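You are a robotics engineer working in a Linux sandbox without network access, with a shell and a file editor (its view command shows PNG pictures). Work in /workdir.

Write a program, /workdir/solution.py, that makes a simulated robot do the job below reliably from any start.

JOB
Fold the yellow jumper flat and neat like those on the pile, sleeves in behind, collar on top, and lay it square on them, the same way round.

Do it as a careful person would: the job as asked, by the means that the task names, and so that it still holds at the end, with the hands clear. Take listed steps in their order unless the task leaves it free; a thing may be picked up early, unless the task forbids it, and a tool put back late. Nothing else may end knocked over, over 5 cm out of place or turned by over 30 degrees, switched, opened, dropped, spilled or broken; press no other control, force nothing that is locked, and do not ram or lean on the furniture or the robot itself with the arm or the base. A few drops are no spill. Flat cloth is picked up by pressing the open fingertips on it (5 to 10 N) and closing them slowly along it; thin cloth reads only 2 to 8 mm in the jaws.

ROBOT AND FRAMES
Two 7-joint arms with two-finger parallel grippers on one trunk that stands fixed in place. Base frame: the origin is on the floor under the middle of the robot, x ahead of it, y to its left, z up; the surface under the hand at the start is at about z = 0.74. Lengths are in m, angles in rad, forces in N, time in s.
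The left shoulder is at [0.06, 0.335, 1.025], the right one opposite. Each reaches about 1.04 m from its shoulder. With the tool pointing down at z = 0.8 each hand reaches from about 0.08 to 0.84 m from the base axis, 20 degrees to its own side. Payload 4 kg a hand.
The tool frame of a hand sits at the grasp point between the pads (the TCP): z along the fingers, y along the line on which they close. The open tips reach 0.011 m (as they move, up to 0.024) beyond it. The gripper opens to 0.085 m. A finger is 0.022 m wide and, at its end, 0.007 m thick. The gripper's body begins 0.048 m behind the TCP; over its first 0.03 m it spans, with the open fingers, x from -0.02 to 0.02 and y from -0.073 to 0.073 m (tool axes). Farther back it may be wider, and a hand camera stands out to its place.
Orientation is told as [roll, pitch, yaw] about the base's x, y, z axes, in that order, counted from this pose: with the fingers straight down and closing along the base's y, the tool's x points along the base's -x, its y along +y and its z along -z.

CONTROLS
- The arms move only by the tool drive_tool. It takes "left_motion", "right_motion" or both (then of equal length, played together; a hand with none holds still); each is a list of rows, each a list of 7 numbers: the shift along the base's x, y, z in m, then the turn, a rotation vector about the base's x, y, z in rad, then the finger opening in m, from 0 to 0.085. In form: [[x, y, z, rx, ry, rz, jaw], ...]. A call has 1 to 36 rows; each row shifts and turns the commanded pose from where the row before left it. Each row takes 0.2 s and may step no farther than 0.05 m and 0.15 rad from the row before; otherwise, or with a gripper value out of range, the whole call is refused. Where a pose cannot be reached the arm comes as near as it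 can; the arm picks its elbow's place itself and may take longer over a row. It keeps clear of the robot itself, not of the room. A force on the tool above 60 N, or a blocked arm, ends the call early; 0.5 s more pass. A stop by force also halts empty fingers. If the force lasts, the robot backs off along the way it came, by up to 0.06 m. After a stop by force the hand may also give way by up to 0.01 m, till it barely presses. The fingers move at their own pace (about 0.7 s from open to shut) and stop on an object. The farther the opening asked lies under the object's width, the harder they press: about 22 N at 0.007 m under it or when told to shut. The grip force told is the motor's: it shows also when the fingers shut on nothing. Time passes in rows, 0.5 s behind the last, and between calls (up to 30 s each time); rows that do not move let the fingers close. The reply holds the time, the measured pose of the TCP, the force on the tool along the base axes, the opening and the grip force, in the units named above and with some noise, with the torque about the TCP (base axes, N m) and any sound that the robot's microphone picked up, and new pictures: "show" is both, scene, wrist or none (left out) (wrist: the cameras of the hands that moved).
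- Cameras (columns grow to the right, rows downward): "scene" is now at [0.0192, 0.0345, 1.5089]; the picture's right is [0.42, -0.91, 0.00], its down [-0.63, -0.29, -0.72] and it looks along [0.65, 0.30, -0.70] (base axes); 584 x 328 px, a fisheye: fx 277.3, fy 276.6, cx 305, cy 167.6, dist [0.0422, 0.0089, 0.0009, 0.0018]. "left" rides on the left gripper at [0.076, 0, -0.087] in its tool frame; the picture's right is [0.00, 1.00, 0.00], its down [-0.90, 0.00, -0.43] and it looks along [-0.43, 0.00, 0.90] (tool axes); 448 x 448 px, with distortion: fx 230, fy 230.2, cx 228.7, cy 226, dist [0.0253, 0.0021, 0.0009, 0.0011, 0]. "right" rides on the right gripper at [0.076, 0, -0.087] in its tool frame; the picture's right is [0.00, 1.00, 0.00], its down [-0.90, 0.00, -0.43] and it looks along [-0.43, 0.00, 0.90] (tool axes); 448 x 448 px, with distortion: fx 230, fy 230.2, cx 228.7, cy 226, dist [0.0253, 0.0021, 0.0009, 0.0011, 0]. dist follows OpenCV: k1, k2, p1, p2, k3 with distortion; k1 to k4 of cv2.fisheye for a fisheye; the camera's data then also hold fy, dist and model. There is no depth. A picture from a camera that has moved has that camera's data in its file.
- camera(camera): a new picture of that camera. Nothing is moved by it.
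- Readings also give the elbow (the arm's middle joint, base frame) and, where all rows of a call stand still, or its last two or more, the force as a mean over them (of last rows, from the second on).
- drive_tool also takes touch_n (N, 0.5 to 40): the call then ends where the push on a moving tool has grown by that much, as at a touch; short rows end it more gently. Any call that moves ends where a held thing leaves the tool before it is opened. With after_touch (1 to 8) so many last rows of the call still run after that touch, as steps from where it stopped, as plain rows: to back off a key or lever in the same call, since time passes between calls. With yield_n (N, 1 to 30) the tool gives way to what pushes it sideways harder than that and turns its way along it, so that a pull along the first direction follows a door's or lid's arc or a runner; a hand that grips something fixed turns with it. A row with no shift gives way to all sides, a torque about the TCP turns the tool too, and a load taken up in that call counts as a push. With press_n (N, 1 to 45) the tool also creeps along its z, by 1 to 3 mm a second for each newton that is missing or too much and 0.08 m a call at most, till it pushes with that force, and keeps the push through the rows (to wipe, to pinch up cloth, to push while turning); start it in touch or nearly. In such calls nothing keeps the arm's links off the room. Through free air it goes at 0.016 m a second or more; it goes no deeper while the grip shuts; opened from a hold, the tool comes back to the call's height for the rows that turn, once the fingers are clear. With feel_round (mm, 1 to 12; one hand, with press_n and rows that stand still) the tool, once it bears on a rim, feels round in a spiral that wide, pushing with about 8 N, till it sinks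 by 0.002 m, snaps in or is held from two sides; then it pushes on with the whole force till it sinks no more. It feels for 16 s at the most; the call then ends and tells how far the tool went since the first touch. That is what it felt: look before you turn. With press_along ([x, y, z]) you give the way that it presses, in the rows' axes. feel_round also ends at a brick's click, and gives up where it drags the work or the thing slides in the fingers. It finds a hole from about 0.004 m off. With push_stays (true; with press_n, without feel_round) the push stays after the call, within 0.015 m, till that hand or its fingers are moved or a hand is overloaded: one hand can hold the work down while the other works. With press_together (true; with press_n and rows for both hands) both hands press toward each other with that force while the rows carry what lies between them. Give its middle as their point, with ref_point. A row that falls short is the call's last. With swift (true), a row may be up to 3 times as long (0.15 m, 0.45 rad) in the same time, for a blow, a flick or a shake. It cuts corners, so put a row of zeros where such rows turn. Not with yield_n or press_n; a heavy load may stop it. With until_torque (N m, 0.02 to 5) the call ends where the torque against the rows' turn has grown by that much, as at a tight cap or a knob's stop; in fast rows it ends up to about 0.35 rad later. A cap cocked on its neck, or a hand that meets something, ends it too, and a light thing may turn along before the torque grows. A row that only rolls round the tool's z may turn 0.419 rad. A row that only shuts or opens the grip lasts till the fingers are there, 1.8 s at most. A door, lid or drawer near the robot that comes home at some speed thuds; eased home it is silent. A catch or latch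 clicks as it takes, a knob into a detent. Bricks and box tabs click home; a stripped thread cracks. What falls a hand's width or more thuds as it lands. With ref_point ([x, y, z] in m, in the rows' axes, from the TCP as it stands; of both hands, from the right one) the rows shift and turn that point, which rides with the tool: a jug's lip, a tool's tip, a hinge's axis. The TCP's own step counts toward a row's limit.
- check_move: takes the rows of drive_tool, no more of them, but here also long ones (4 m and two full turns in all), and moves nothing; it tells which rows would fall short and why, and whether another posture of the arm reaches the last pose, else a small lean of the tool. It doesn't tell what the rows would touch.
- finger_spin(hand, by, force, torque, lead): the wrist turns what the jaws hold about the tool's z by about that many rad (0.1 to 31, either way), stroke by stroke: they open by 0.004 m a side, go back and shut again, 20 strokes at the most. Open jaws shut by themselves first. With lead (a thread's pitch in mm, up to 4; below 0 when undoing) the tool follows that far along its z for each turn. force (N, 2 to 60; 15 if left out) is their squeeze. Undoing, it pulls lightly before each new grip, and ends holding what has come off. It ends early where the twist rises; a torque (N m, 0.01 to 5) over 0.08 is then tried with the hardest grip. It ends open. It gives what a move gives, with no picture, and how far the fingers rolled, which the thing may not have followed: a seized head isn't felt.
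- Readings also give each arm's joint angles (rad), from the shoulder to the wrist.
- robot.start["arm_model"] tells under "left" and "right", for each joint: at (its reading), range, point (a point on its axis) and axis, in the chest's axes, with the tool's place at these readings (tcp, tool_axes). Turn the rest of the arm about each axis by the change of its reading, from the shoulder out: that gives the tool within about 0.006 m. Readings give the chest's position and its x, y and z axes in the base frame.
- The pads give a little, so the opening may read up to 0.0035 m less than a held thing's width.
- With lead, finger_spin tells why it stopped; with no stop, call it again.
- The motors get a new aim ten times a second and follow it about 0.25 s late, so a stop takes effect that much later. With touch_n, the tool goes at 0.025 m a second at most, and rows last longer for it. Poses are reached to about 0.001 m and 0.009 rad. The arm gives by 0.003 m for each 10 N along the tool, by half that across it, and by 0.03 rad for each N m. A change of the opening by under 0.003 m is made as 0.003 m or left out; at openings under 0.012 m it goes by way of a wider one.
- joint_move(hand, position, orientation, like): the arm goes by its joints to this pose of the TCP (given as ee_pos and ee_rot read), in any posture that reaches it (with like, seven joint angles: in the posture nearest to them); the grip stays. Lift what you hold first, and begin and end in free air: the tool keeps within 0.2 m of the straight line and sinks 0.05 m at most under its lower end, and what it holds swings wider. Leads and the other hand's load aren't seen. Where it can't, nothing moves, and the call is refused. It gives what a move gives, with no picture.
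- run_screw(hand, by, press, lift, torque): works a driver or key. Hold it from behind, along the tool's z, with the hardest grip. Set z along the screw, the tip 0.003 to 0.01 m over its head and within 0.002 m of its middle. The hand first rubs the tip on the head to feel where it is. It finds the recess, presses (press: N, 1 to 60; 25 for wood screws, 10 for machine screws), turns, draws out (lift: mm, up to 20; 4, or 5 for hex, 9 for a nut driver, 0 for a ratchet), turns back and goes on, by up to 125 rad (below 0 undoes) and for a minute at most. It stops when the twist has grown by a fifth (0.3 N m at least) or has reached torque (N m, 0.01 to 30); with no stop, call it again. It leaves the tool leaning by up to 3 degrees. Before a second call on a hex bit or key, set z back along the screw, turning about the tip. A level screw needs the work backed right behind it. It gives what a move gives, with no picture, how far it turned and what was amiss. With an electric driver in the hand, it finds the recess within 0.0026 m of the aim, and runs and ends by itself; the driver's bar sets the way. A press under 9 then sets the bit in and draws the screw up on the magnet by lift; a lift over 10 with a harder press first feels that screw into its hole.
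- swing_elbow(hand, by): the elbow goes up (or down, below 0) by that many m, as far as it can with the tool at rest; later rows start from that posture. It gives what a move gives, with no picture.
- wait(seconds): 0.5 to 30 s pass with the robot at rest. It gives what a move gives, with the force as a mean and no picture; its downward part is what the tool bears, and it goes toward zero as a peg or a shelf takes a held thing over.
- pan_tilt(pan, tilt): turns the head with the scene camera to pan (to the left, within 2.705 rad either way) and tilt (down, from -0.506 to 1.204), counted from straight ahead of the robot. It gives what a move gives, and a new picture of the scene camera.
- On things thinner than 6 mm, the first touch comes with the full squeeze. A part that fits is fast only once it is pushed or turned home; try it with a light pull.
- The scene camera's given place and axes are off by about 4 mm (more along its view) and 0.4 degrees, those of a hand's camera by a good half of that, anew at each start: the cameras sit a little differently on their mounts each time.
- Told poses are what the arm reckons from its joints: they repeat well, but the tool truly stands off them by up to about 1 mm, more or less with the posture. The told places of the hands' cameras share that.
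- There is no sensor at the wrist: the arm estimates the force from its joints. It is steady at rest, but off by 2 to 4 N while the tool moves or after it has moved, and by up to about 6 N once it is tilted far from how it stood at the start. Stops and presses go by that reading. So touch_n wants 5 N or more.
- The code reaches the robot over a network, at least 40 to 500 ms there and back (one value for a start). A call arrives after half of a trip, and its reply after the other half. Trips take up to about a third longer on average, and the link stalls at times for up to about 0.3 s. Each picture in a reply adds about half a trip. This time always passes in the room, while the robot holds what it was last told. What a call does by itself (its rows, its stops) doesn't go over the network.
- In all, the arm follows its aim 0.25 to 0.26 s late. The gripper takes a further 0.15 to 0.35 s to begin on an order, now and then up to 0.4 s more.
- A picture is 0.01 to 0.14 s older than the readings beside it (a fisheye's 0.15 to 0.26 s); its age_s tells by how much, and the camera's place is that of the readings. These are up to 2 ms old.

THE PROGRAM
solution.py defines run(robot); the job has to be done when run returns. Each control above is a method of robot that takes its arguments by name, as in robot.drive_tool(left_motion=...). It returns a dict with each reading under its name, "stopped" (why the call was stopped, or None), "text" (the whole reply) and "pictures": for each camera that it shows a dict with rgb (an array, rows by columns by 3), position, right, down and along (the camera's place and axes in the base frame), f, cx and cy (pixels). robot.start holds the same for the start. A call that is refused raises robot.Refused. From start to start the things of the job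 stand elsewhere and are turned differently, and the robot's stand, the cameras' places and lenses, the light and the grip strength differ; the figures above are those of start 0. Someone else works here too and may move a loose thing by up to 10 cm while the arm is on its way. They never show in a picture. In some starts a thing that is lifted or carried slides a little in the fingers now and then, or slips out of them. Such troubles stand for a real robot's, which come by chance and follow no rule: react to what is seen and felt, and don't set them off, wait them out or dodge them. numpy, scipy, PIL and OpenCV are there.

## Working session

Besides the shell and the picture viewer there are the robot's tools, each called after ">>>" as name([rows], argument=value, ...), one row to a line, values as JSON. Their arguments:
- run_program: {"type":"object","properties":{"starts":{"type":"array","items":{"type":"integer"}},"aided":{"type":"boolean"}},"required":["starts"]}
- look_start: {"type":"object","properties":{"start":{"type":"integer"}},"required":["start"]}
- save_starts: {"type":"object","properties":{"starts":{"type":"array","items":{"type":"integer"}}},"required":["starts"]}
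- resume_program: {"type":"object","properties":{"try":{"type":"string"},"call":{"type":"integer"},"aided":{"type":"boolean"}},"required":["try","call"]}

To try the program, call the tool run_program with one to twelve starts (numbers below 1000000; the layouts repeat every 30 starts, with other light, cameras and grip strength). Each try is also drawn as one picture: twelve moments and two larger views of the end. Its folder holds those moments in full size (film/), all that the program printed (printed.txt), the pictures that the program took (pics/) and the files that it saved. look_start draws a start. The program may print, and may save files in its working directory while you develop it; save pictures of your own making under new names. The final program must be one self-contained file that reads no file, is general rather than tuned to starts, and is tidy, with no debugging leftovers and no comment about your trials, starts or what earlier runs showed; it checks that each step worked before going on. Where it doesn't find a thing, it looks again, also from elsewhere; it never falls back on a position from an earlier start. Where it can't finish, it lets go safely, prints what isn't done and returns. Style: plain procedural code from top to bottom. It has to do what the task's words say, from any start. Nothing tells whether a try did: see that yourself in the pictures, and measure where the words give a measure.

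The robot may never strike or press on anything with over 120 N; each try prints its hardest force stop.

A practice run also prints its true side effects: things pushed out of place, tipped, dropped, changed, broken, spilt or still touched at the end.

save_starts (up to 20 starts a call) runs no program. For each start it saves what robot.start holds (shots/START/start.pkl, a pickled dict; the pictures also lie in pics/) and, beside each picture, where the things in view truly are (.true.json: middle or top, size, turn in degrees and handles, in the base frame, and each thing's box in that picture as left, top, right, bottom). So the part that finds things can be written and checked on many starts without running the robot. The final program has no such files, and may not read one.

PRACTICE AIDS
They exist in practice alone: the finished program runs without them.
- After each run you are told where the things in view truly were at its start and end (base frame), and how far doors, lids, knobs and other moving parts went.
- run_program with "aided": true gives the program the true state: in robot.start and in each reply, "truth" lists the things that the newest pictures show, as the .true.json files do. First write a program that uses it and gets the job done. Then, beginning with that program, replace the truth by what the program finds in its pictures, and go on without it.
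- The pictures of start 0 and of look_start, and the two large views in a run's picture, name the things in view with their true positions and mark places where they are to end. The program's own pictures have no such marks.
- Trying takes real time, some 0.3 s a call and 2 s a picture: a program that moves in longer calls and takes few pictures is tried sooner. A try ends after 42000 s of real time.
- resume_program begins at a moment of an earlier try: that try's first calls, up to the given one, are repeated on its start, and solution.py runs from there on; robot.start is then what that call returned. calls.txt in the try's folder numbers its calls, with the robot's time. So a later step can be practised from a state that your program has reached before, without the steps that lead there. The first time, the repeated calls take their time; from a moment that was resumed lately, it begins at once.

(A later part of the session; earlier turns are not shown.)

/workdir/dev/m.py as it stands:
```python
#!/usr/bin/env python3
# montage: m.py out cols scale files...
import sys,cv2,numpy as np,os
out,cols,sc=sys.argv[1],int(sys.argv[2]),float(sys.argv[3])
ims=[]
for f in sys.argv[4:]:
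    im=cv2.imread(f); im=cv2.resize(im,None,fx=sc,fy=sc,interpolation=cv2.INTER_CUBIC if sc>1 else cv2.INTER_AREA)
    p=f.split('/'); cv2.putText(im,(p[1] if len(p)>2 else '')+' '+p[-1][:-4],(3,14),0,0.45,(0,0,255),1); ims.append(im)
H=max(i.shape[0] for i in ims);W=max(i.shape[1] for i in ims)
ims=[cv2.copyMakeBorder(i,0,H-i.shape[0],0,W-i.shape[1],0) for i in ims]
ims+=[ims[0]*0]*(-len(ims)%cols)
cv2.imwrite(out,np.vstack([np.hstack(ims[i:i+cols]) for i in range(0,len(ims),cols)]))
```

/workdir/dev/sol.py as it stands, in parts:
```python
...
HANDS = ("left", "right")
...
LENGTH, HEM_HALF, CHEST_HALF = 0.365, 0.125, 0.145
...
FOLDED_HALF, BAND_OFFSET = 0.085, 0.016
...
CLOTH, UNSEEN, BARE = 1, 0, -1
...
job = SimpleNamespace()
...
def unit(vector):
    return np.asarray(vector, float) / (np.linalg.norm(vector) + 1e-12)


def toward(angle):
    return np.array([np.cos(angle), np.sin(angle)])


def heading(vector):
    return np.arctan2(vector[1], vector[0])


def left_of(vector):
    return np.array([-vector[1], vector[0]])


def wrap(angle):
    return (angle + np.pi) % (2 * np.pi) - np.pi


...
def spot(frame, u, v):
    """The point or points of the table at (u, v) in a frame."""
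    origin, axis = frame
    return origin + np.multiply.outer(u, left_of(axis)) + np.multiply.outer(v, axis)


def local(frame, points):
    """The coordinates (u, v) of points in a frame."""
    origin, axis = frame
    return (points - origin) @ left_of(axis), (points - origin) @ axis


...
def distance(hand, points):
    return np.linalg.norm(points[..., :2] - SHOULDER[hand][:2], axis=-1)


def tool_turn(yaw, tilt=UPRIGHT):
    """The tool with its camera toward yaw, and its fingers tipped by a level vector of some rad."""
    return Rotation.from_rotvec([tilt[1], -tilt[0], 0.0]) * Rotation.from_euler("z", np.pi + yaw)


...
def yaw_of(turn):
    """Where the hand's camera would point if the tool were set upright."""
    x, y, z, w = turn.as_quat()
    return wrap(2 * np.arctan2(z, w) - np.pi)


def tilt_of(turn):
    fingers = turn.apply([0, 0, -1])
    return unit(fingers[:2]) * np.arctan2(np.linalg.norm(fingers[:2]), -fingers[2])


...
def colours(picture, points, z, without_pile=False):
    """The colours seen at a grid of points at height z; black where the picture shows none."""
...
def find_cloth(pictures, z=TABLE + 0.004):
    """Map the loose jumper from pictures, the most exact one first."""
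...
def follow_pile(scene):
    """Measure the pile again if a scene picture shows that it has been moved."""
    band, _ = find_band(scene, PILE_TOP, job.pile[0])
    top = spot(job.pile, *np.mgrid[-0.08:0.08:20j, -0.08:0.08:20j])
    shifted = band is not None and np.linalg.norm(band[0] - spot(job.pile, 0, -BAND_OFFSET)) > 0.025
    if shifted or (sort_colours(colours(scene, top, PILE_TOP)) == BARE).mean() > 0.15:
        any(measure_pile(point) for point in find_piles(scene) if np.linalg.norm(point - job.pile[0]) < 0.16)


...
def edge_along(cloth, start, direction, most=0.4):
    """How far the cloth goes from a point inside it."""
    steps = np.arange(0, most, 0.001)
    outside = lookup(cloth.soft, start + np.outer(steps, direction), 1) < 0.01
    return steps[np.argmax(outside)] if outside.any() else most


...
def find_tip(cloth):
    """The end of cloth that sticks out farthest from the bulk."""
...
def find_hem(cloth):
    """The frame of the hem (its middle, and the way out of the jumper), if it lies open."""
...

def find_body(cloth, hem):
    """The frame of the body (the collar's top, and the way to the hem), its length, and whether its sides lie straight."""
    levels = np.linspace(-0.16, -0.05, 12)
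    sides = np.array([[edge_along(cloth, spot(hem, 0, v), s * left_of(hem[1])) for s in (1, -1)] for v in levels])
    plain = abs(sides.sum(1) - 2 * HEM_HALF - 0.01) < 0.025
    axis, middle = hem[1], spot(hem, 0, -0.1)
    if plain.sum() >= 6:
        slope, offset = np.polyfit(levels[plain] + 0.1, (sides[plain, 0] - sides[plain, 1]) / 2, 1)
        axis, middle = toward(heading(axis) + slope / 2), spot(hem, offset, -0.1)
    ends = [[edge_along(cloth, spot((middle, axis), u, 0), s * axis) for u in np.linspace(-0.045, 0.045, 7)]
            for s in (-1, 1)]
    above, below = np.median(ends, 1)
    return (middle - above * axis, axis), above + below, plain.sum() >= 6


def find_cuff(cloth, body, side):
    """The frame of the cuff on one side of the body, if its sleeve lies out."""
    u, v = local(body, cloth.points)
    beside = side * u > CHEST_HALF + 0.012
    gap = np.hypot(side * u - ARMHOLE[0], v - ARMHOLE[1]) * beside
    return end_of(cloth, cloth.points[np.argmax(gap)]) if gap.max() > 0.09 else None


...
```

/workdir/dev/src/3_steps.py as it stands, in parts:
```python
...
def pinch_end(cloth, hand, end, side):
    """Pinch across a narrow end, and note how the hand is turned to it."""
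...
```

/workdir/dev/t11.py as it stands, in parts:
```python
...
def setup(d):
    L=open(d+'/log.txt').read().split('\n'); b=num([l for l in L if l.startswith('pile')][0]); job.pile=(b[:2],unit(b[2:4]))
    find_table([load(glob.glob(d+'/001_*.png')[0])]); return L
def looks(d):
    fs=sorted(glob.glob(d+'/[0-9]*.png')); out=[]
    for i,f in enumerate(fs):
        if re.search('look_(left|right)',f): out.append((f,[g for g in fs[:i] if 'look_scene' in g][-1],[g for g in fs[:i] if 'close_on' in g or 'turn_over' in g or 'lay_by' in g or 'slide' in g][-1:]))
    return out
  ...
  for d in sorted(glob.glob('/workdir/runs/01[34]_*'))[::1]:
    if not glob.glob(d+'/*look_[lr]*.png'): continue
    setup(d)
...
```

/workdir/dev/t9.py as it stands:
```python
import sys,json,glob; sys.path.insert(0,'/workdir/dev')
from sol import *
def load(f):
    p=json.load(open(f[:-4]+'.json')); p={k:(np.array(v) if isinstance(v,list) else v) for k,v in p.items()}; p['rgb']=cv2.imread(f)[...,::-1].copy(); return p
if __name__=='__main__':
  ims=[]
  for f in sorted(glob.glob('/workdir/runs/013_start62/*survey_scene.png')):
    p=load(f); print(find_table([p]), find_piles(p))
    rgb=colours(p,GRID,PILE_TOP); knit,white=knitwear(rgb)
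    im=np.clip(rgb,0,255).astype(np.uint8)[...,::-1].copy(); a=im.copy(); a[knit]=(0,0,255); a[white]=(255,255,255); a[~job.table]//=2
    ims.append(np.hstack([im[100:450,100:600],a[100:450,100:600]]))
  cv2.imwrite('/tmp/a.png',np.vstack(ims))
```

View /tmp/a.png

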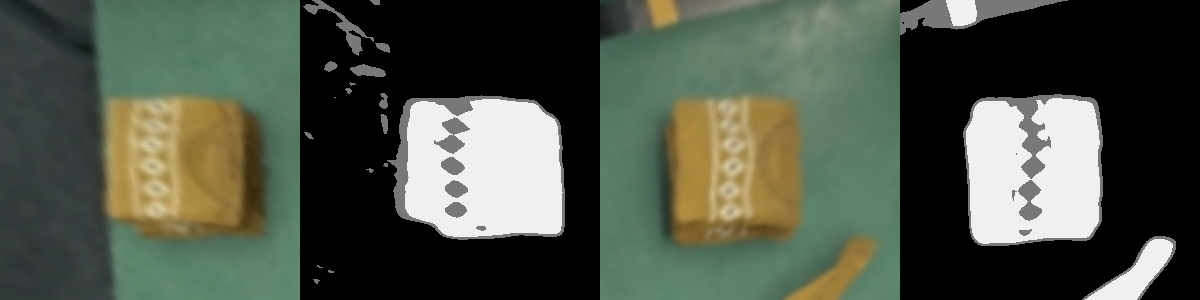

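View /tmp/b.png

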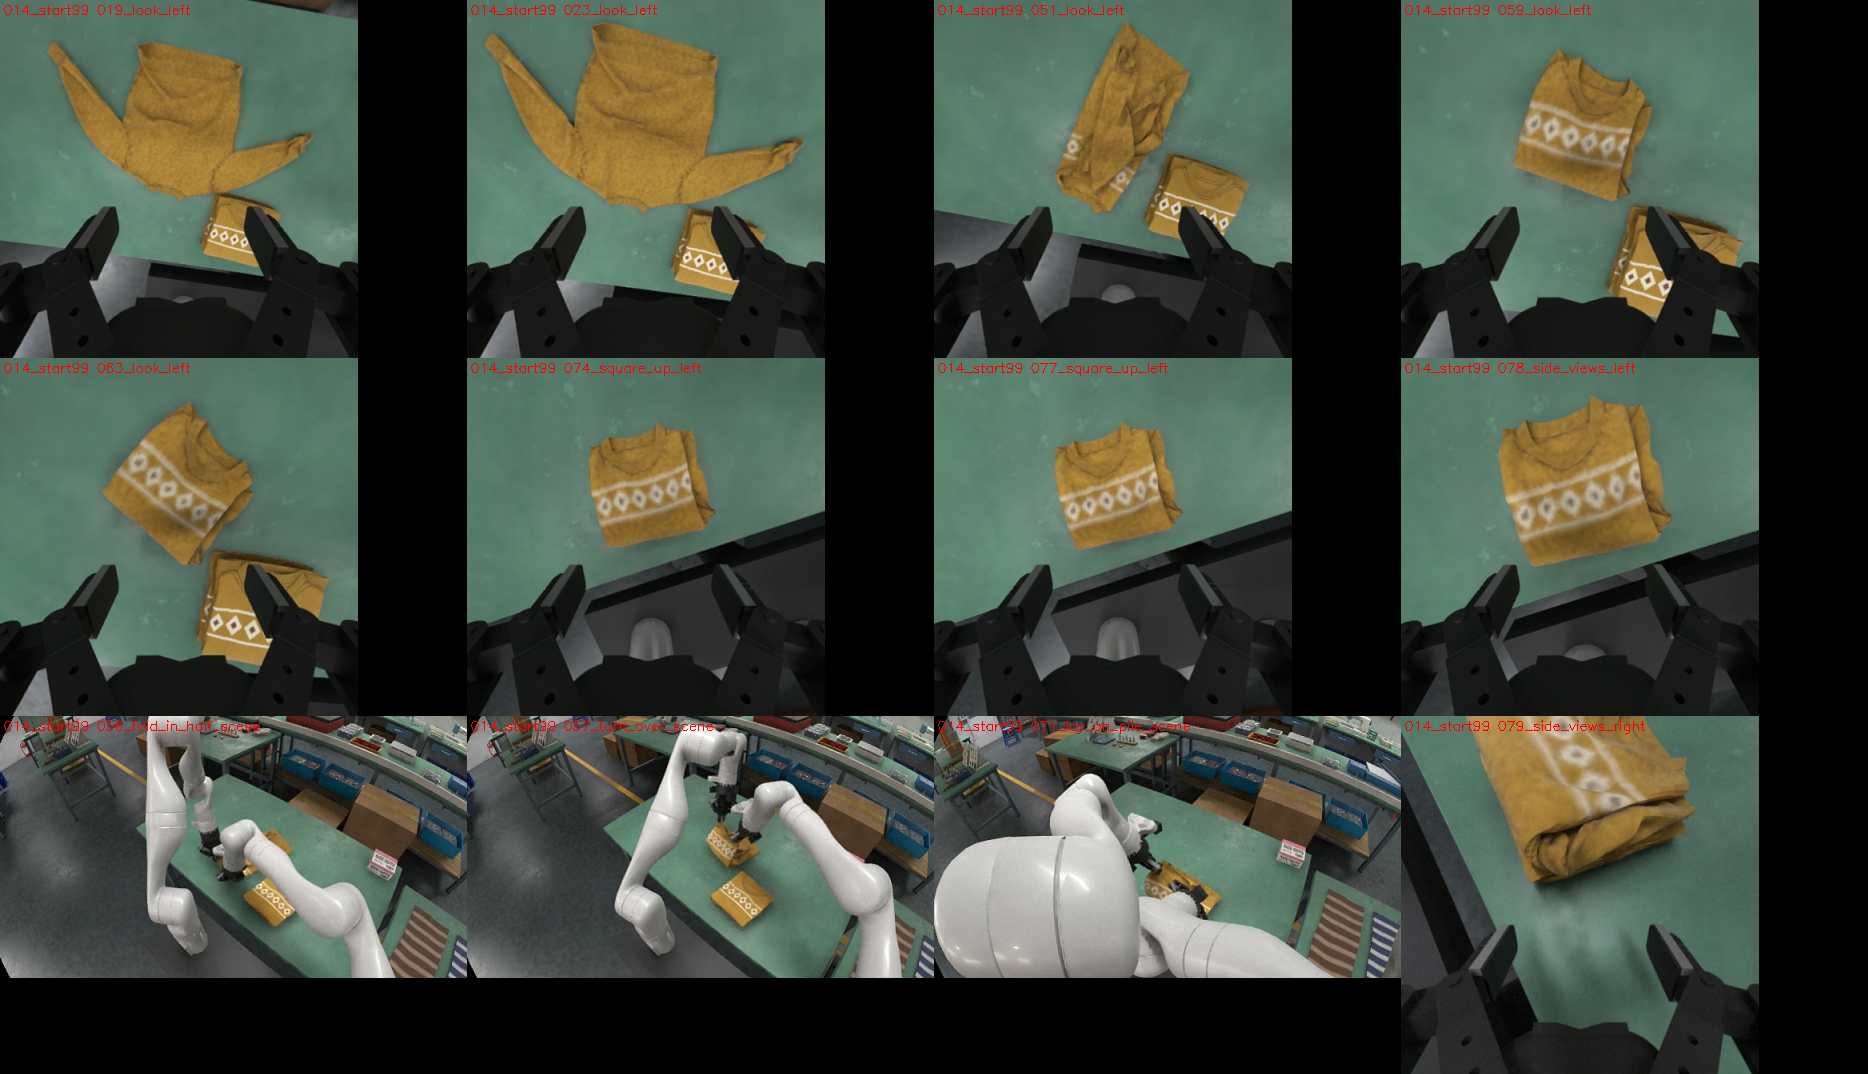

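```bash
cd /workdir/dev; python3 - <<'EOF'
def sub(f,a,b,n=1):
    s=open(f).read(); assert s.count(a)>=1,(f,a); open(f,'w').write(s.replace(a,b,n))
V='src/2_vision.py'; S='src/3_steps.py'
s=open(V).read(); a=s.index('def find_body('); b=s.index('def find_cuff(')
s=s[:a]+'''def find_body(cloth, hem):
    """The frame of the body (the collar's top, and the way to the hem) and its length.

    The length is zero if the cloth is too wide there for a hem.
    """
    levels = np.linspace(-0.15, -0.04, 12)
    sides = np.array([[edge_along(cloth, spot(hem, 0, v), s * left_of(hem[1])) for s in (1, -1)] for v in levels])
    plain = abs(sides.mean(1) - np.interp(levels, [-0.12, 0], [CHEST_HALF, HEM_HALF])) < 0.013
    axis, middle = hem[1], spot(hem, 0, -0.1)
    if plain.sum() >= 9:
        slope, offset = np.polyfit(levels[plain] + 0.1, (sides[plain, 0] - sides[plain, 1]) / 2, 1)
        axis, middle = toward(heading(axis) + slope / 2), spot(hem, offset, -0.1)
    ends = [[edge_along(cloth, spot((middle, axis), u, 0), s * axis) for u in np.linspace(-0.045, 0.045, 7)]
            for s in (-1, 1)]
    above, below = np.median(ends, 1)
    return (middle - above * axis, axis), (above + below) * (sides[-1].mean() < CHEST_HALF + 0.005)


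'''+s[b:]
open(V,'w').write(s)
sub(V,'-BAND_OFFSET)) > 0.025','-BAND_OFFSET)) > 0.036'); sub(V,'== BARE).mean() > 0.15','== BARE).mean() > 0.28')
EOF
python3 build.py dev /workdir/dev/sol.py
cat > t13.py <<'EOF'
from t11 import *
ims=[]
for d in sorted(glob.glob('/workdir/runs/01[1234]_*')):
    if not glob.glob(d+'/*look_[lr]*.png') or not glob.glob(d+'/001_*scene.png'): continue
    try: setup(d)
    except Exception as e: print(d,e); continue
    for k,(f,s,prev) in enumerate(looks(d)[:6]):
        if k==0: continue
        c=find_cloth([load(f),load(s)]); hem=c and find_hem(c)
        if hem is None: continue
        body,L=find_body(c,hem)
        if L<0.26 and L>0: print(d[-12:],'doubled',round(L,3)); continue
        if L==0: print(d[-12:],'no'); continue
        # symmetry of the shoulders and the chest
        def asym(b): return [round(500*(edge_along(c,spot(b,0,v),left_of(b[1]))-edge_along(c,spot(b,0,v),-left_of(b[1])))) for v in (0.004,0.012,0.025,0.2,0.26,0.33)]
        old=(spot(hem,0,-L),hem[1]); print(d[-12:],f[-18:-14],round(L,3),'new',asym(body),'hem only',asym(old))
        if '014' in d:
            u,v=np.meshgrid(np.linspace(.36,-.36,360),np.linspace(.42,-.06,240)); im=np.clip(colours(c.picture,spot(body,u,v),c.z),0,255)[...,::-1].astype(np.uint8).copy()
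            cv2.line(im,(180,0),(180,240),(255,0,0),1); cv2.putText(im,d[-8:]+' %.3f'%L,(3,12),0,.45,(0,0,255),1); ims.append(im)
        break
ims+=[ims[0]*0]*(-len(ims)%4); cv2.imwrite('/tmp/a.png',np.vstack([np.hstack(ims[i:i+4]) for i in range(0,len(ims),4)]))
EOF
python3 t13.py | grep -v doubled;  python3 t13.py | grep -c doubled
```

```text
s/011_start1 /019 0.37 new [0, -3, -3, -1, 1, 2] hem only [0, -9, -8, -7, -5, -2]
/011_start11 /019 0.369 new [0, -2, -4, 0, -1, -1] hem only [0, -1, -3, 2, 1, 0]
/011_start12 /019 0.367 new [-10, -5, -3, 2, -1, 1] hem only [-11, -7, -4, 1, -2, -1]
/011_start16 /021 0.368 new [0, -3, -3, -1, 0, 0] hem only [0, -2, -3, 1, 1, 0]
/011_start17 019_ 0.365 new [-8, -4, 0, 1, -1, 1] hem only [-7, -4, -1, 2, -1, 0]
/011_start18 /019 0.364 new [-8, -4, -3, -1, 0, -1] hem only [-3, -3, -2, 3, 2, 1]
/011_start19 /019 0.371 new [0, 0, 0, 1, -1, -1] hem only [0, 3, 1, 4, 1, -1]
/011_start21 /019 0.366 new [-3, -2, -1, 1, -1, -2] hem only [4, 2, 2, 6, 3, 0]
/011_start22 /019 0.367 new [-8, -8, -5, 1, -1, -1] hem only [-5, -6, -5, 2, 0, -1]
/011_start25 019_ 0.369 new [0, 1, 0, 0, -1, 1] hem only [0, -2, -2, -3, -2, -1]
/011_start27 /019 0.366 new [0, 0, -1, 1, -1, -2] hem only [0, 4, 1, 4, 2, -1]
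s/011_start6 /019 0.361 new [-9, -7, -8, -1, 0, -1] hem only [-7, -5, -7, 1, 1, 0]
/012_start30 /018 0.367 new [-10, -7, -3, -6, 12, -4] hem only [-3, -2, -1, -1, 16, -2]
/012_start32 /021 0.363 new [-6, -7, -4, 2, -1, 0] hem only [-1, -4, -4, 3, 0, -1]
/012_start33 /018 0.367 new [-19, -12, -7, -10, 2, -3] hem only [-2, 1, 1, 3, 4, -1]
/012_start35 /019 0.369 new [21, 1, 2, 2, -1, -1] hem only [26, 2, 2, 3, 0, -1]
/012_start37 /021 0.365 new [-5, -2, 0, 0, 1, 0] hem only [-7, -3, -1, -1, -1, -1]
/012_start39 /018 0.373 new [0, -3, -6, 2, -1, 0] hem only [0, -3, -5, 2, -1, 0]
/012_start40 /018 0.367 new [0, -2, -2, 0, 0, 0] hem only [0, -2, -2, -1, 0, -1]
/012_start44 /018 0.372 new [0, 1, 1, 2, 0, 0] hem only [0, 0, 1, 2, -1, -1]
/012_start45 /018 0.373 new [1, 2, 2, 1, 15, -5] hem only [0, 3, 2, 1, 15, -4]
/012_start50 /018 0.367 new [0, -2, -2, 1, -1, -2] hem only [0, 3, 1, 4, 2, -1]
/012_start54 /019 0.369 new [-3, -1, -1, -1, -1, 1] hem only [-5, -2, -1, -1, -1, 1]
/012_start56 /018 0.37 new [0, -4, -6, -4, 2, 2] hem only [0, -11, -11, -11, -5, -3]
/013_start60 no
/013_start60 no
/013_start60 no
/013_start63 no
/013_start63 no
/013_start63 no
/013_start63 /029 0.334 new [-128, -118, -105, -20, -22, 18] hem only [-125, -116, -92, -20, -22, -50]
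/013_start65 no
/013_start65 no
/013_start65 no
/013_start65 no
/013_start67 no
/013_start67 no
/013_start67 no
/013_start67 no
/013_start69 no
/013_start69 no
/013_start70 no
/013_start74 no
/013_start74 no
/013_start74 no
/013_start74 no
/013_start75 no
/013_start80 no
/013_start80 no
/013_start84 no
/013_start86 no
/013_start86 no
/013_start86 no
/013_start86 no
014_start100 /019 0.282 new [-11, -14, -16, -5, 1, 0] hem only [-11, -15, -16, -5, 0, 0]
014_start104 /020 0.37 new [-8, -3, 1, 2, -1, 1] hem only [-8, -4, 1, 1, -2, -1]
014_start105 /019 0.31 new [3, 1, -2, -1, -5, 0] hem only [14, 8, 0, 6, 0, 0]
014_start110 /019 0.373 new [24, -2, 0, 1, -1, 1] hem only [0, -2, -1, 1, -1, 0]
014_start114 /019 0.37 new [-17, -22, -11, 0, 0, -1] hem only [-16, -20, -11, 1, 1, -1]
014_start116 /019 0.331 new [2, -1, -2, 1, -1, -28] hem only [-14, 10, 7, 10, 7, 17]
/014_start90 /019 0.316 new [-1, -5, -10, -1, -1, 0] hem only [0, -3, -10, 1, -1, 0]
/014_start92 /020 0.373 new [0, -2, -2, 0, 0, 0] hem only [0, -1, -2, 0, 1, 0]
/014_start93 /019 0.271 new [-6, -15, -26, -5, 9, 0] hem only [0, -12, -23, -5, 8, 0]
/014_start95 /019 0.363 new [-7, -2, 1, -2, 0, 1] hem only [-8, -4, 0, -3, -1, 0]
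/014_start97 /022 0.366 new [-5, -1, -2, 0, 1, 2] hem only [-7, -3, -3, -2, -1, 0]
/014_start99 /019 0.359 new [0, -8, -12, 1, -1, 5] hem only [-24, -8, -16, -2, -4, 2]
60
```

View /tmp/a.png

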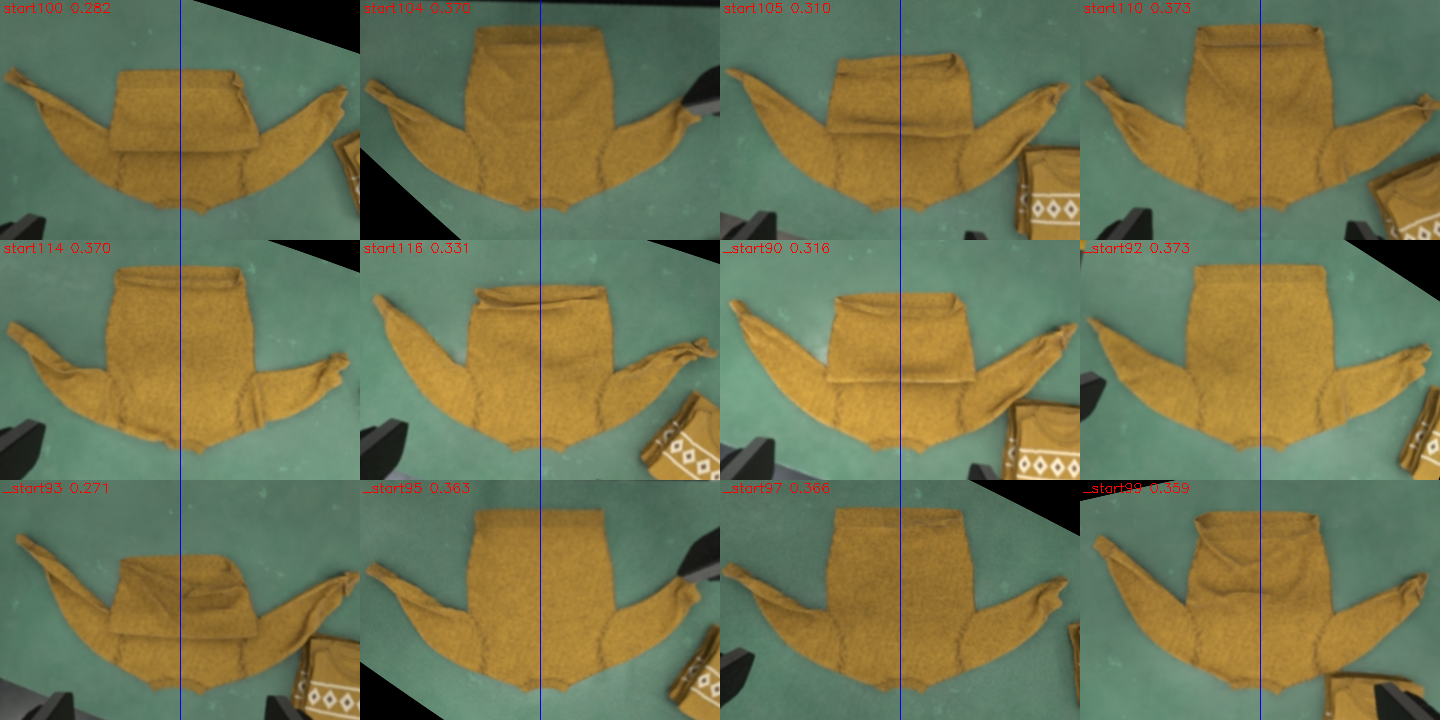

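```bash
cd /workdir; d=runs/014_start95; ls $d | grep png | tr '\n' ' '; python3 dev/m.py /tmp/b.png 3 1.0 $(ls $d/*scene.png | head -15); grep -E "^(place|trail|cuffs|take_lowest_end|lay_by_cuffs)" $d/log.txt | cut -c1-200
```

```text
001_survey_scene.png 002_measure_pile_left.png 003_look_scene.png 004_look_left.png 005_hover_left.png 006_close_on_left.png 007_take_lowest_end_scene.png 008_hover_right.png 009_close_on_right.png 010_lay_by_cuffs_scene.png 011_look_scene.png 012_look_left.png 013_hover_right.png 014_hover_left.png 015_close_on_right.png 016_close_on_left.png 017_turn_over_scene.png 018_look_scene.png 019_look_left.png 020_hover_right.png 021_close_on_right.png 022_take_lowest_end_scene.png 023_hover_left.png 024_close_on_left.png 025_lay_by_cuffs_scene.png 026_look_scene.png 027_look_left.png 028_hover_right.png 029_hover_left.png 030_close_on_right.png 031_close_on_left.png 032_turn_over_scene.png 033_look_scene.png 034_look_left.png 035_hover_left.png 036_close_on_left.png 037_take_lowest_end_scene.png 038_hover_right.png 039_close_on_right.png 040_lay_by_cuffs_scene.png 041_look_scene.png 042_look_left.png 043_hover_right.png 044_hover_left.png 045_close_on_right.png 046_close_on_left.png 047_turn_over_scene.png 048_side_views_left.png 049_side_views_right.png film.png place (np.float64(0.0997478700689714), (array([ 0.568, -0.024]), array([0., 1.])))
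take_lowest_end t=48.3 real=259  | l [ 0.57  -0.004  1.19 ] err 0.002 F[0, 0, -2] gap 5.2/41 j[0.5, 0.7, -0.4, 0.5, 0.3, 1.8, -0.1]
take_lowest_end t=51.4 real=362  | l [ 0.568 -0.004  1.51 ] err 0.000 F[0, 0, -3] gap 4.8/41 j[0.3, 0.3, -0.5, 0.5, 0.2, 1.3, -0.1]
take_lowest_end t=54.3 real=440  | l [0.567 0.316 1.201] err 0.002 F[1, 1, 1] gap 4.8/41 j[-0.2, 0.4, -0.4, 0.8, 0.2, 1.8, -0.1]
trail 0.72 -0.012
place (np.float64(0.21286392280343366), (array([0.664, 0.084]), array([-1.,  0.])))
cuffs (array([0.664, 0.084]), array([-1.,  0.]))
lay_by_cuffs t=73.3 real=995  | l [0.745 0.404 1.16 ] err 0.001 F[0, 0, -2] gap 4.8/41 j[-0.2, 0.8, -0.3, 0.5, 0.4, 1.6, 0.9] | r [ 0.745 -0.235  1.16 ] err 0.002 F[0, 0, -1] gap 4.4/40 j[0.0, 0.8, -0
lay_by_cuffs t=77.0 real=1123  | l [0.384 0.399 0.769] err 0.001 F[0, 0, 0] gap 4.8/40 j[-0.4, 0.6, -0.3, 2.2, 0.4, 0.4, 0.6] | r [ 0.385 -0.231  0.769] err 0.001 F[0, 0, -1] gap 4.0/41 j[-0.1, 0.7, -
place (np.float64(0.0013416407864998974), (array([0.448, 0.084]), array([-0., -1.])))
take_lowest_end t=138.8 real=1637  | r [0.447 0.064 1.19 ] err 0.001 F[0, 0, 0] gap 4.4/41 j[0.7, 0.5, -0.1, 0.7, 0.1, 1.8, -0.0]
take_lowest_end t=141.9 real=1695  | r [0.449 0.064 1.511] err 0.001 F[-1, 1, -2] gap 4.4/41 j[0.7, 0.2, -0.2, 0.5, 0.1, 1.4, -0.0]
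take_lowest_end t=144.8 real=1756  | r [ 0.447 -0.257  1.201] err 0.001 F[-1, 0, 1] gap 4.4/41 j[0.2, 0.2, 0.1, 1.2, -0.0, 1.8, 0.0]
trail 0.72 -0.09
place (np.float64(0.2612862480370821), (array([0.664, 0.084]), array([-1.,  0.])))
cuffs (array([0.664, 0.084]), array([-1.,  0.]))
lay_by_cuffs t=164.2 real=2281  | l [0.745 0.404 1.159] err 0.002 F[-1, -1, -2] gap 4.4/27 j[-0.2, 0.8, -0.7, 0.4, 0.7, 1.6, 0.9] | r [ 0.744 -0.235  1.161] err 0.001 F[-1, 0, 0] gap 4.4/41 j[0.2, 0.7
lay_by_cuffs t=168.7 real=2381  | l [0.384 0.399 0.768] err 0.000 F[-1, 0, 2] gap 4.4/26 j[-0.6, 0.7, -0.6, 2.2, 0.9, 0.5, 0.2] | r [ 0.384 -0.231  0.768] err 0.001 F[-1, 1, 1] gap 4.4/41 j[0.3, 0.6, 
place (np.float64(0.01825075340910616), (array([0.388, 0.036]), array([0., 1.])))
take_lowest_end t=231.9 real=2802  | l [0.388 0.056 1.19 ] err 0.001 F[0, 1, 0] gap 4.0/40 j[0.1, 0.5, -1.2, 1.0, 0.5, 1.9, -0.4]
take_lowest_end t=235.8 real=2868  | l [0.388 0.056 1.51 ] err 0.000 F[2, 0, -2] gap 4.0/41 j[0.1, 0.2, -1.3, 0.5, 0.7, 1.8, -0.1]
take_lowest_end t=239.6 real=2932  | l [0.388 0.376 1.201] err 0.001 F[-1, 2, 0] gap 4.4/41 j[-0.9, 0.1, -0.9, 1.3, 0.1, 1.8, -0.1]
trail 0.72 -0.044
place (np.float64(0.26750026131868476), (array([0.664, 0.084]), array([-1.,  0.])))
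cuffs (array([0.664, 0.084]), array([-1.,  0.]))
lay_by_cuffs t=261.4 real=3401  | l [0.744 0.404 1.16 ] err 0.001 F[1, 0, 0] gap 4.0/41 j[-0.2, 0.8, -0.8, 0.5, 0.8, 1.6, 0.8] | r [ 0.742 -0.236  1.161] err 0.002 F[-1, 2, 0] gap 4.0/41 j[0.3, 0.7, 0
lay_by_cuffs t=265.2 real=3507  | l [0.383 0.399 0.768] err 0.001 F[0, 1, -1] gap 4.0/40 j[-0.7, 0.7, -0.7, 2.2, 1.0, 0.5, 0.1] | r [ 0.384 -0.231  0.768] err 0.001 F[2, 2, 1] gap 4.0/40 j[0.5, 0.6, 0
```

View /tmp/b.png

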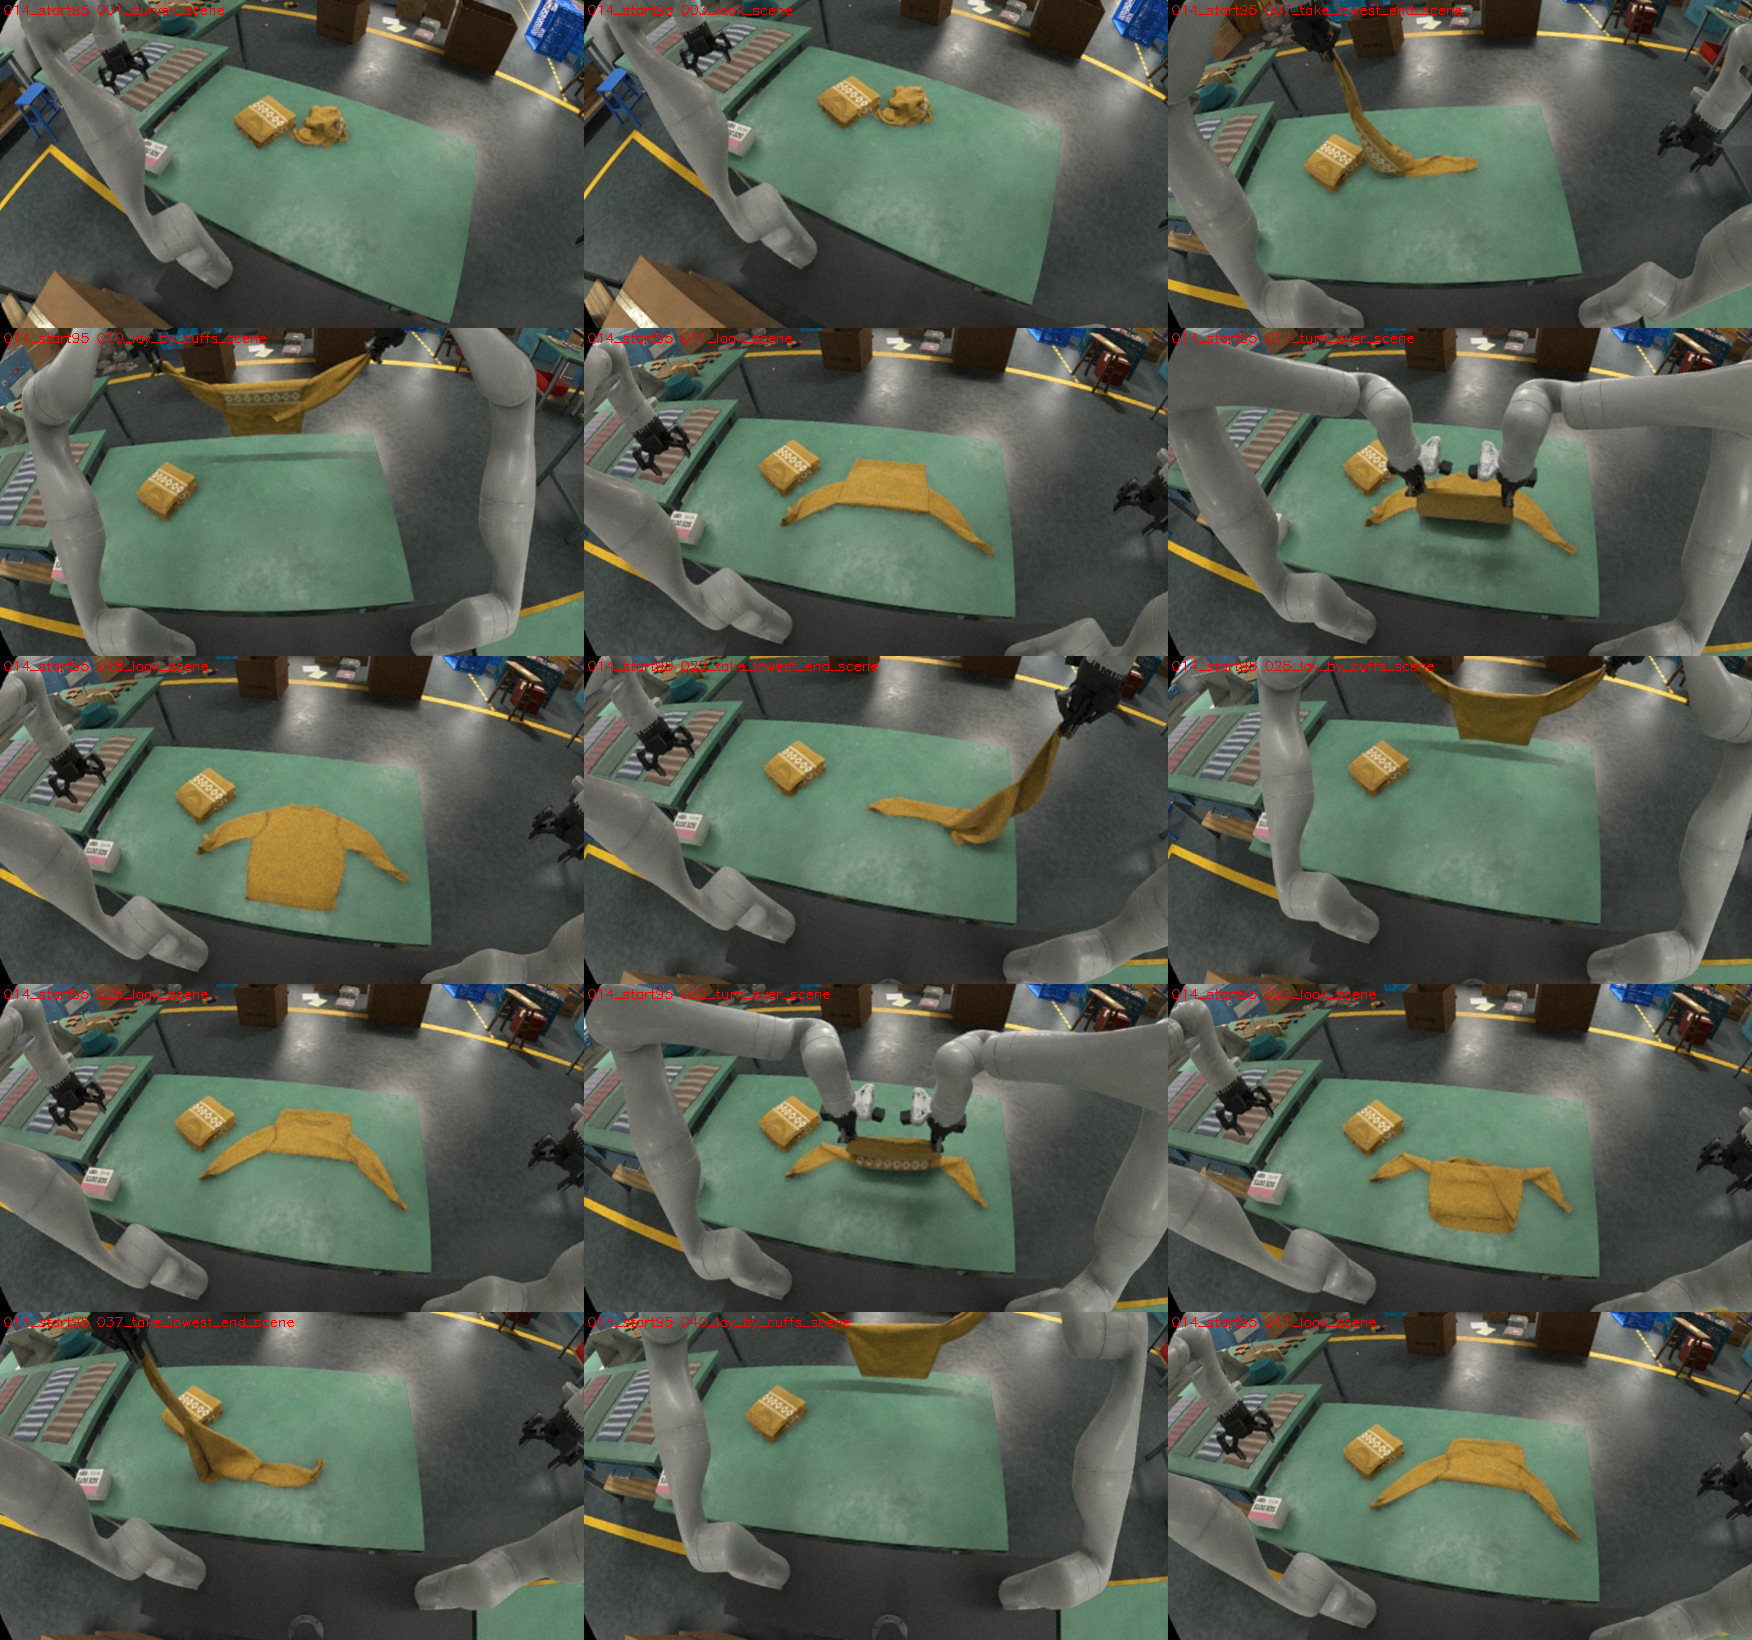

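```bash
cd /workdir; d=runs/014_start95; python3 dev/m.py /tmp/b.png 3 1.0 $d/004_look_left.png $d/005_*.png $d/006_*.png; cd dev; cat > t14.py <<'EOF'
from t11 import *
ims=[]
for d in sorted(glob.glob('/workdir/runs/014_*')):
    setup(d)
    for k,(f,s,prev) in enumerate(looks(d)[2:7]):
        c=find_cloth([load(f),load(s)]); m=c.points.mean(0)
        u,v=np.meshgrid(np.linspace(.33,-.33,220),np.linspace(.22,-.22,146)); im=np.clip(colours(c.picture,spot((m,toward(0)),u,v),c.z),0,255)[...,::-1].astype(np.uint8).copy()
        im=cv2.convertScaleAbs(im,alpha=150/np.median(im[...,1])); cv2.putText(im,d[-8:]+' '+f.split('/')[-1][:3],(3,12),0,.4,(0,0,255),1)
        if k>0 and '99' not in d: ims.append(im)
    ims+=[ims[0]*0]*(-len(ims)%4) if ims else []
ims+=[ims[0]*0]*(-len(ims)%8); cv2.imwrite('/tmp/a.png',np.vstack([np.hstack(ims[i:i+8]) for i in range(0,len(ims),8)]))
EOF
python3 t14.py
```

```text
(no output)
```

View /tmp/a.png

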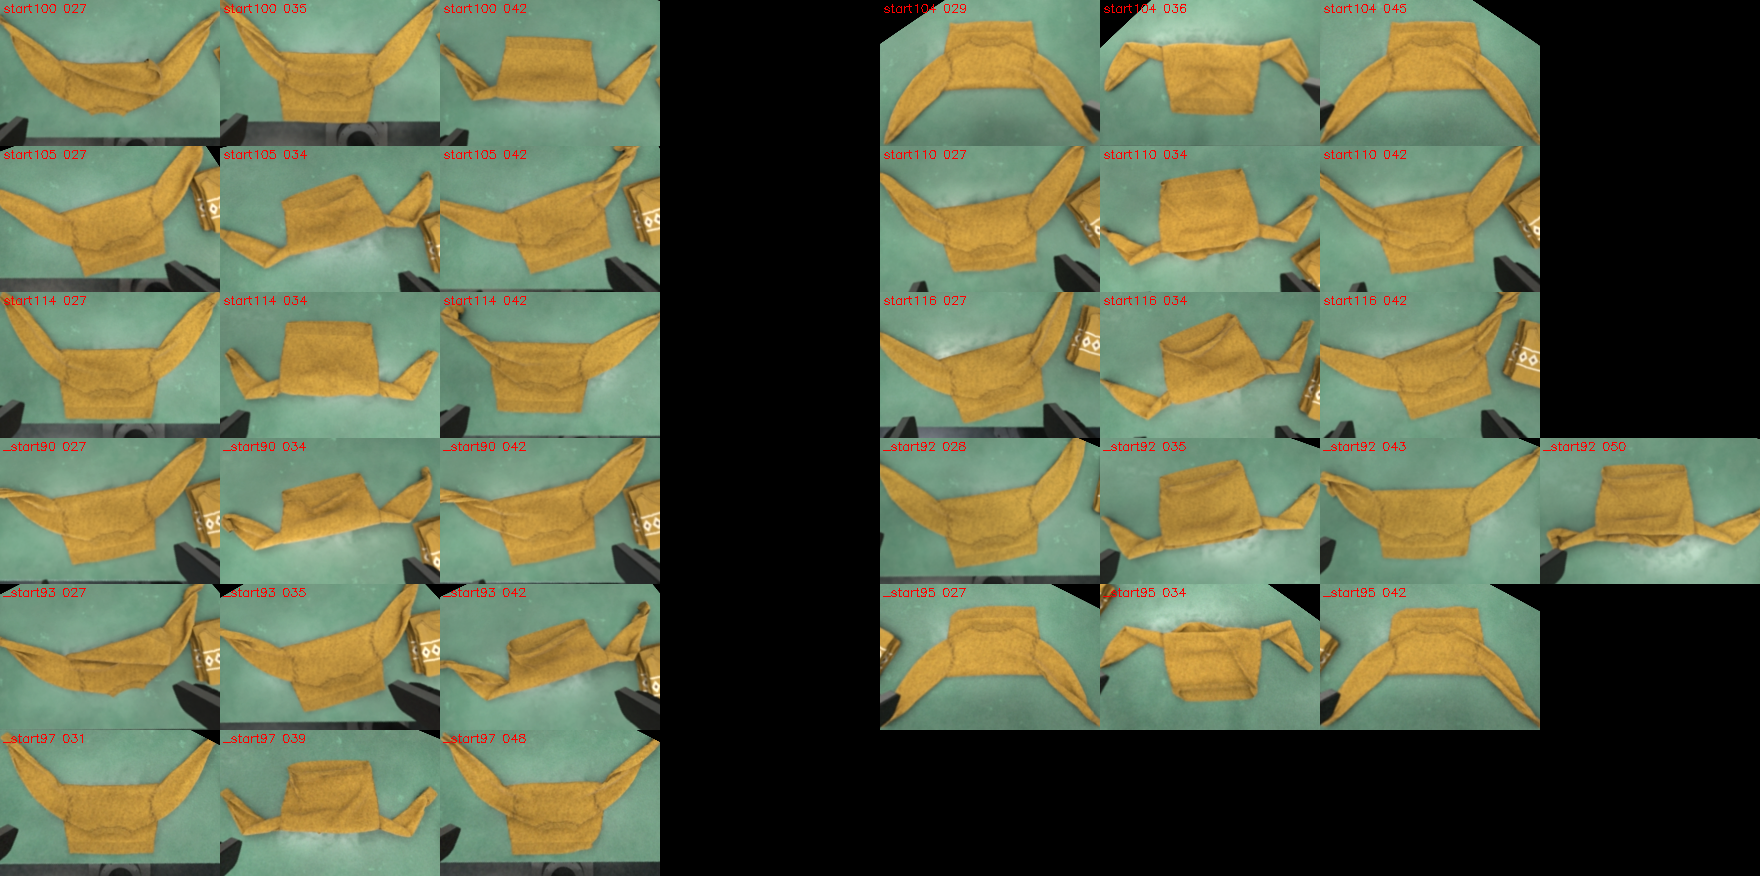

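View /tmp/b.png

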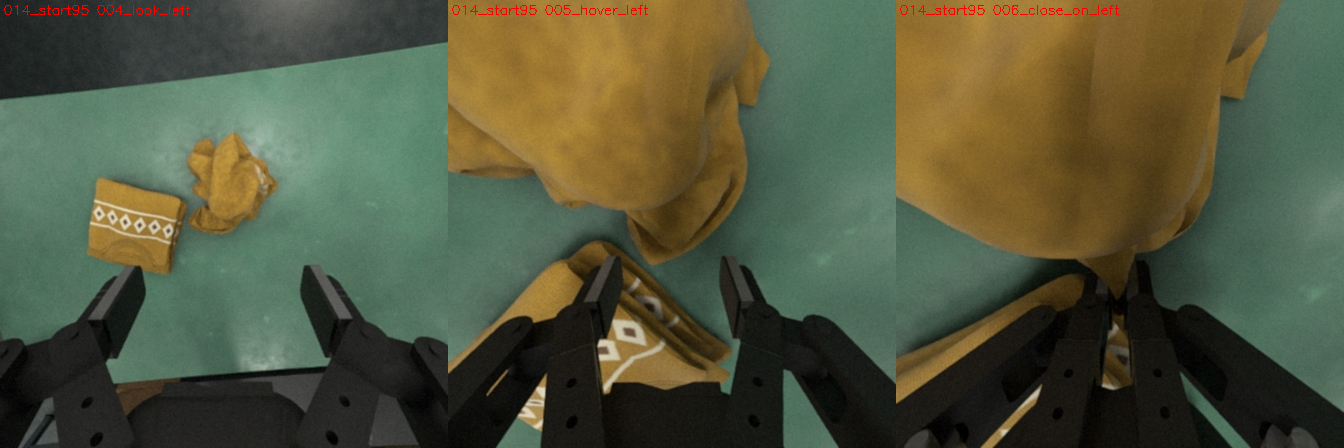

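```bash
cd /workdir/dev; cat > t15.py <<'EOF'
from t11 import *
seen=set()
for d in sorted(glob.glob('/workdir/runs/01[1234]_*'))[::-1]:
    lay=int(d.split('start')[1])%30
    if lay in seen or not glob.glob(d+'/*look_[lr]*.png'): continue
    seen.add(lay); setup(d); f,s,_=looks(d)[0]; cloth=find_cloth([load(f),load(s)])
    end=find_tip(cloth); hand = "left" if end[0][1] > cloth.points[:, 1].mean() else "right"
    if distance(hand, end[0]) > 0.92: hand='!'+hand
    G={}; sol.pinch=lambda g,c=None:G.update(g); job.turn={h:tool_turn(0) for h in HANDS}; job.end_yaw={}
    side = 1 if job.pile[1] @ unit(job.pile[0]) > 0 else -1
    sol.pinch_end(cloth,hand.strip('!'),end,side); g=G[hand.strip('!')]
    span=g.point+np.outer([-1,-.5,0,.5,1],g.turn.apply([0,.06,0])[:2])
    print(lay,hand,'dist %.3f lean %.2f'%(distance(hand.strip('!'),end[0]),np.linalg.norm(tilt_of(g.turn))),'clear',np.abs(local(job.pile,span)).max(0)-FOLDED_HALF, 'off %.2f'%(wrap(2*(yaw_of(g.turn)-heading(end[1])))/2))
EOF
python3 t15.py | sort -n
```

```text
0 right dist 0.858 lean 0.78 clear [0.178 0.17  0.163 0.156 0.148] off -0.27
1 right dist 0.685 lean 0.00 clear [0.238 0.24  0.242 0.244 0.246] off 0.00
2 right dist 0.698 lean 0.00 clear [0.18  0.161 0.143 0.124 0.105] off 0.00
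3 right dist 0.820 lean 0.66 clear [0.073 0.071 0.069 0.067 0.068] off -0.24
5 left dist 0.522 lean 0.00 clear [0.005 0.028 0.051 0.073 0.096] off 0.00
6 right dist 0.573 lean 0.00 clear [0.272 0.248 0.223 0.199 0.175] off 0.00
7 right dist 0.653 lean 0.00 clear [0.142 0.144 0.145 0.147 0.149] off 0.00
9 right dist 0.847 lean 0.81 clear [0.087 0.095 0.103 0.11  0.118] off 0.00
10 right dist 0.670 lean 0.00 clear [0.126 0.128 0.141 0.155 0.169] off 0.00
11 right dist 0.719 lean 0.12 clear [0.136 0.136 0.136 0.137 0.137] off 0.00
12 right dist 0.500 lean 0.00 clear [0.083 0.088 0.092 0.096 0.1  ] off -0.00
14 left dist 0.506 lean 0.00 clear [0.136 0.149 0.162 0.175 0.188] off 0.00
15 right dist 0.822 lean 0.72 clear [0.112 0.106 0.099 0.093 0.093] off -0.09
16 right dist 0.603 lean 0.00 clear [0.249 0.236 0.223 0.21  0.197] off 0.00
17 left dist 0.582 lean 0.00 clear [0.24  0.263 0.286 0.309 0.332] off -0.00
18 right dist 0.606 lean 0.00 clear [0.126 0.114 0.101 0.089 0.076] off -0.00
19 right dist 0.539 lean 0.00 clear [0.194 0.184 0.174 0.164 0.155] off 0.00
20 right dist 0.896 lean 0.90 clear [0.185 0.195 0.218 0.242 0.265] off -0.57
21 right dist 0.522 lean 0.00 clear [0.254 0.248 0.243 0.237 0.231] off 0.00
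22 right dist 0.443 lean 0.00 clear [0.074 0.068 0.064 0.06  0.057] off -0.00
24 right dist 0.690 lean 0.00 clear [0.131 0.102 0.072 0.075 0.081] off 0.00
25 right dist 0.510 lean 0.00 clear [0.101 0.09  0.091 0.091 0.092] off 0.00
26 right dist 0.871 lean 0.78 clear [0.215 0.22  0.225 0.231 0.236] off -0.69
27 right dist 0.748 lean 0.27 clear [0.184 0.185 0.187 0.188 0.19 ] off 0.00
```

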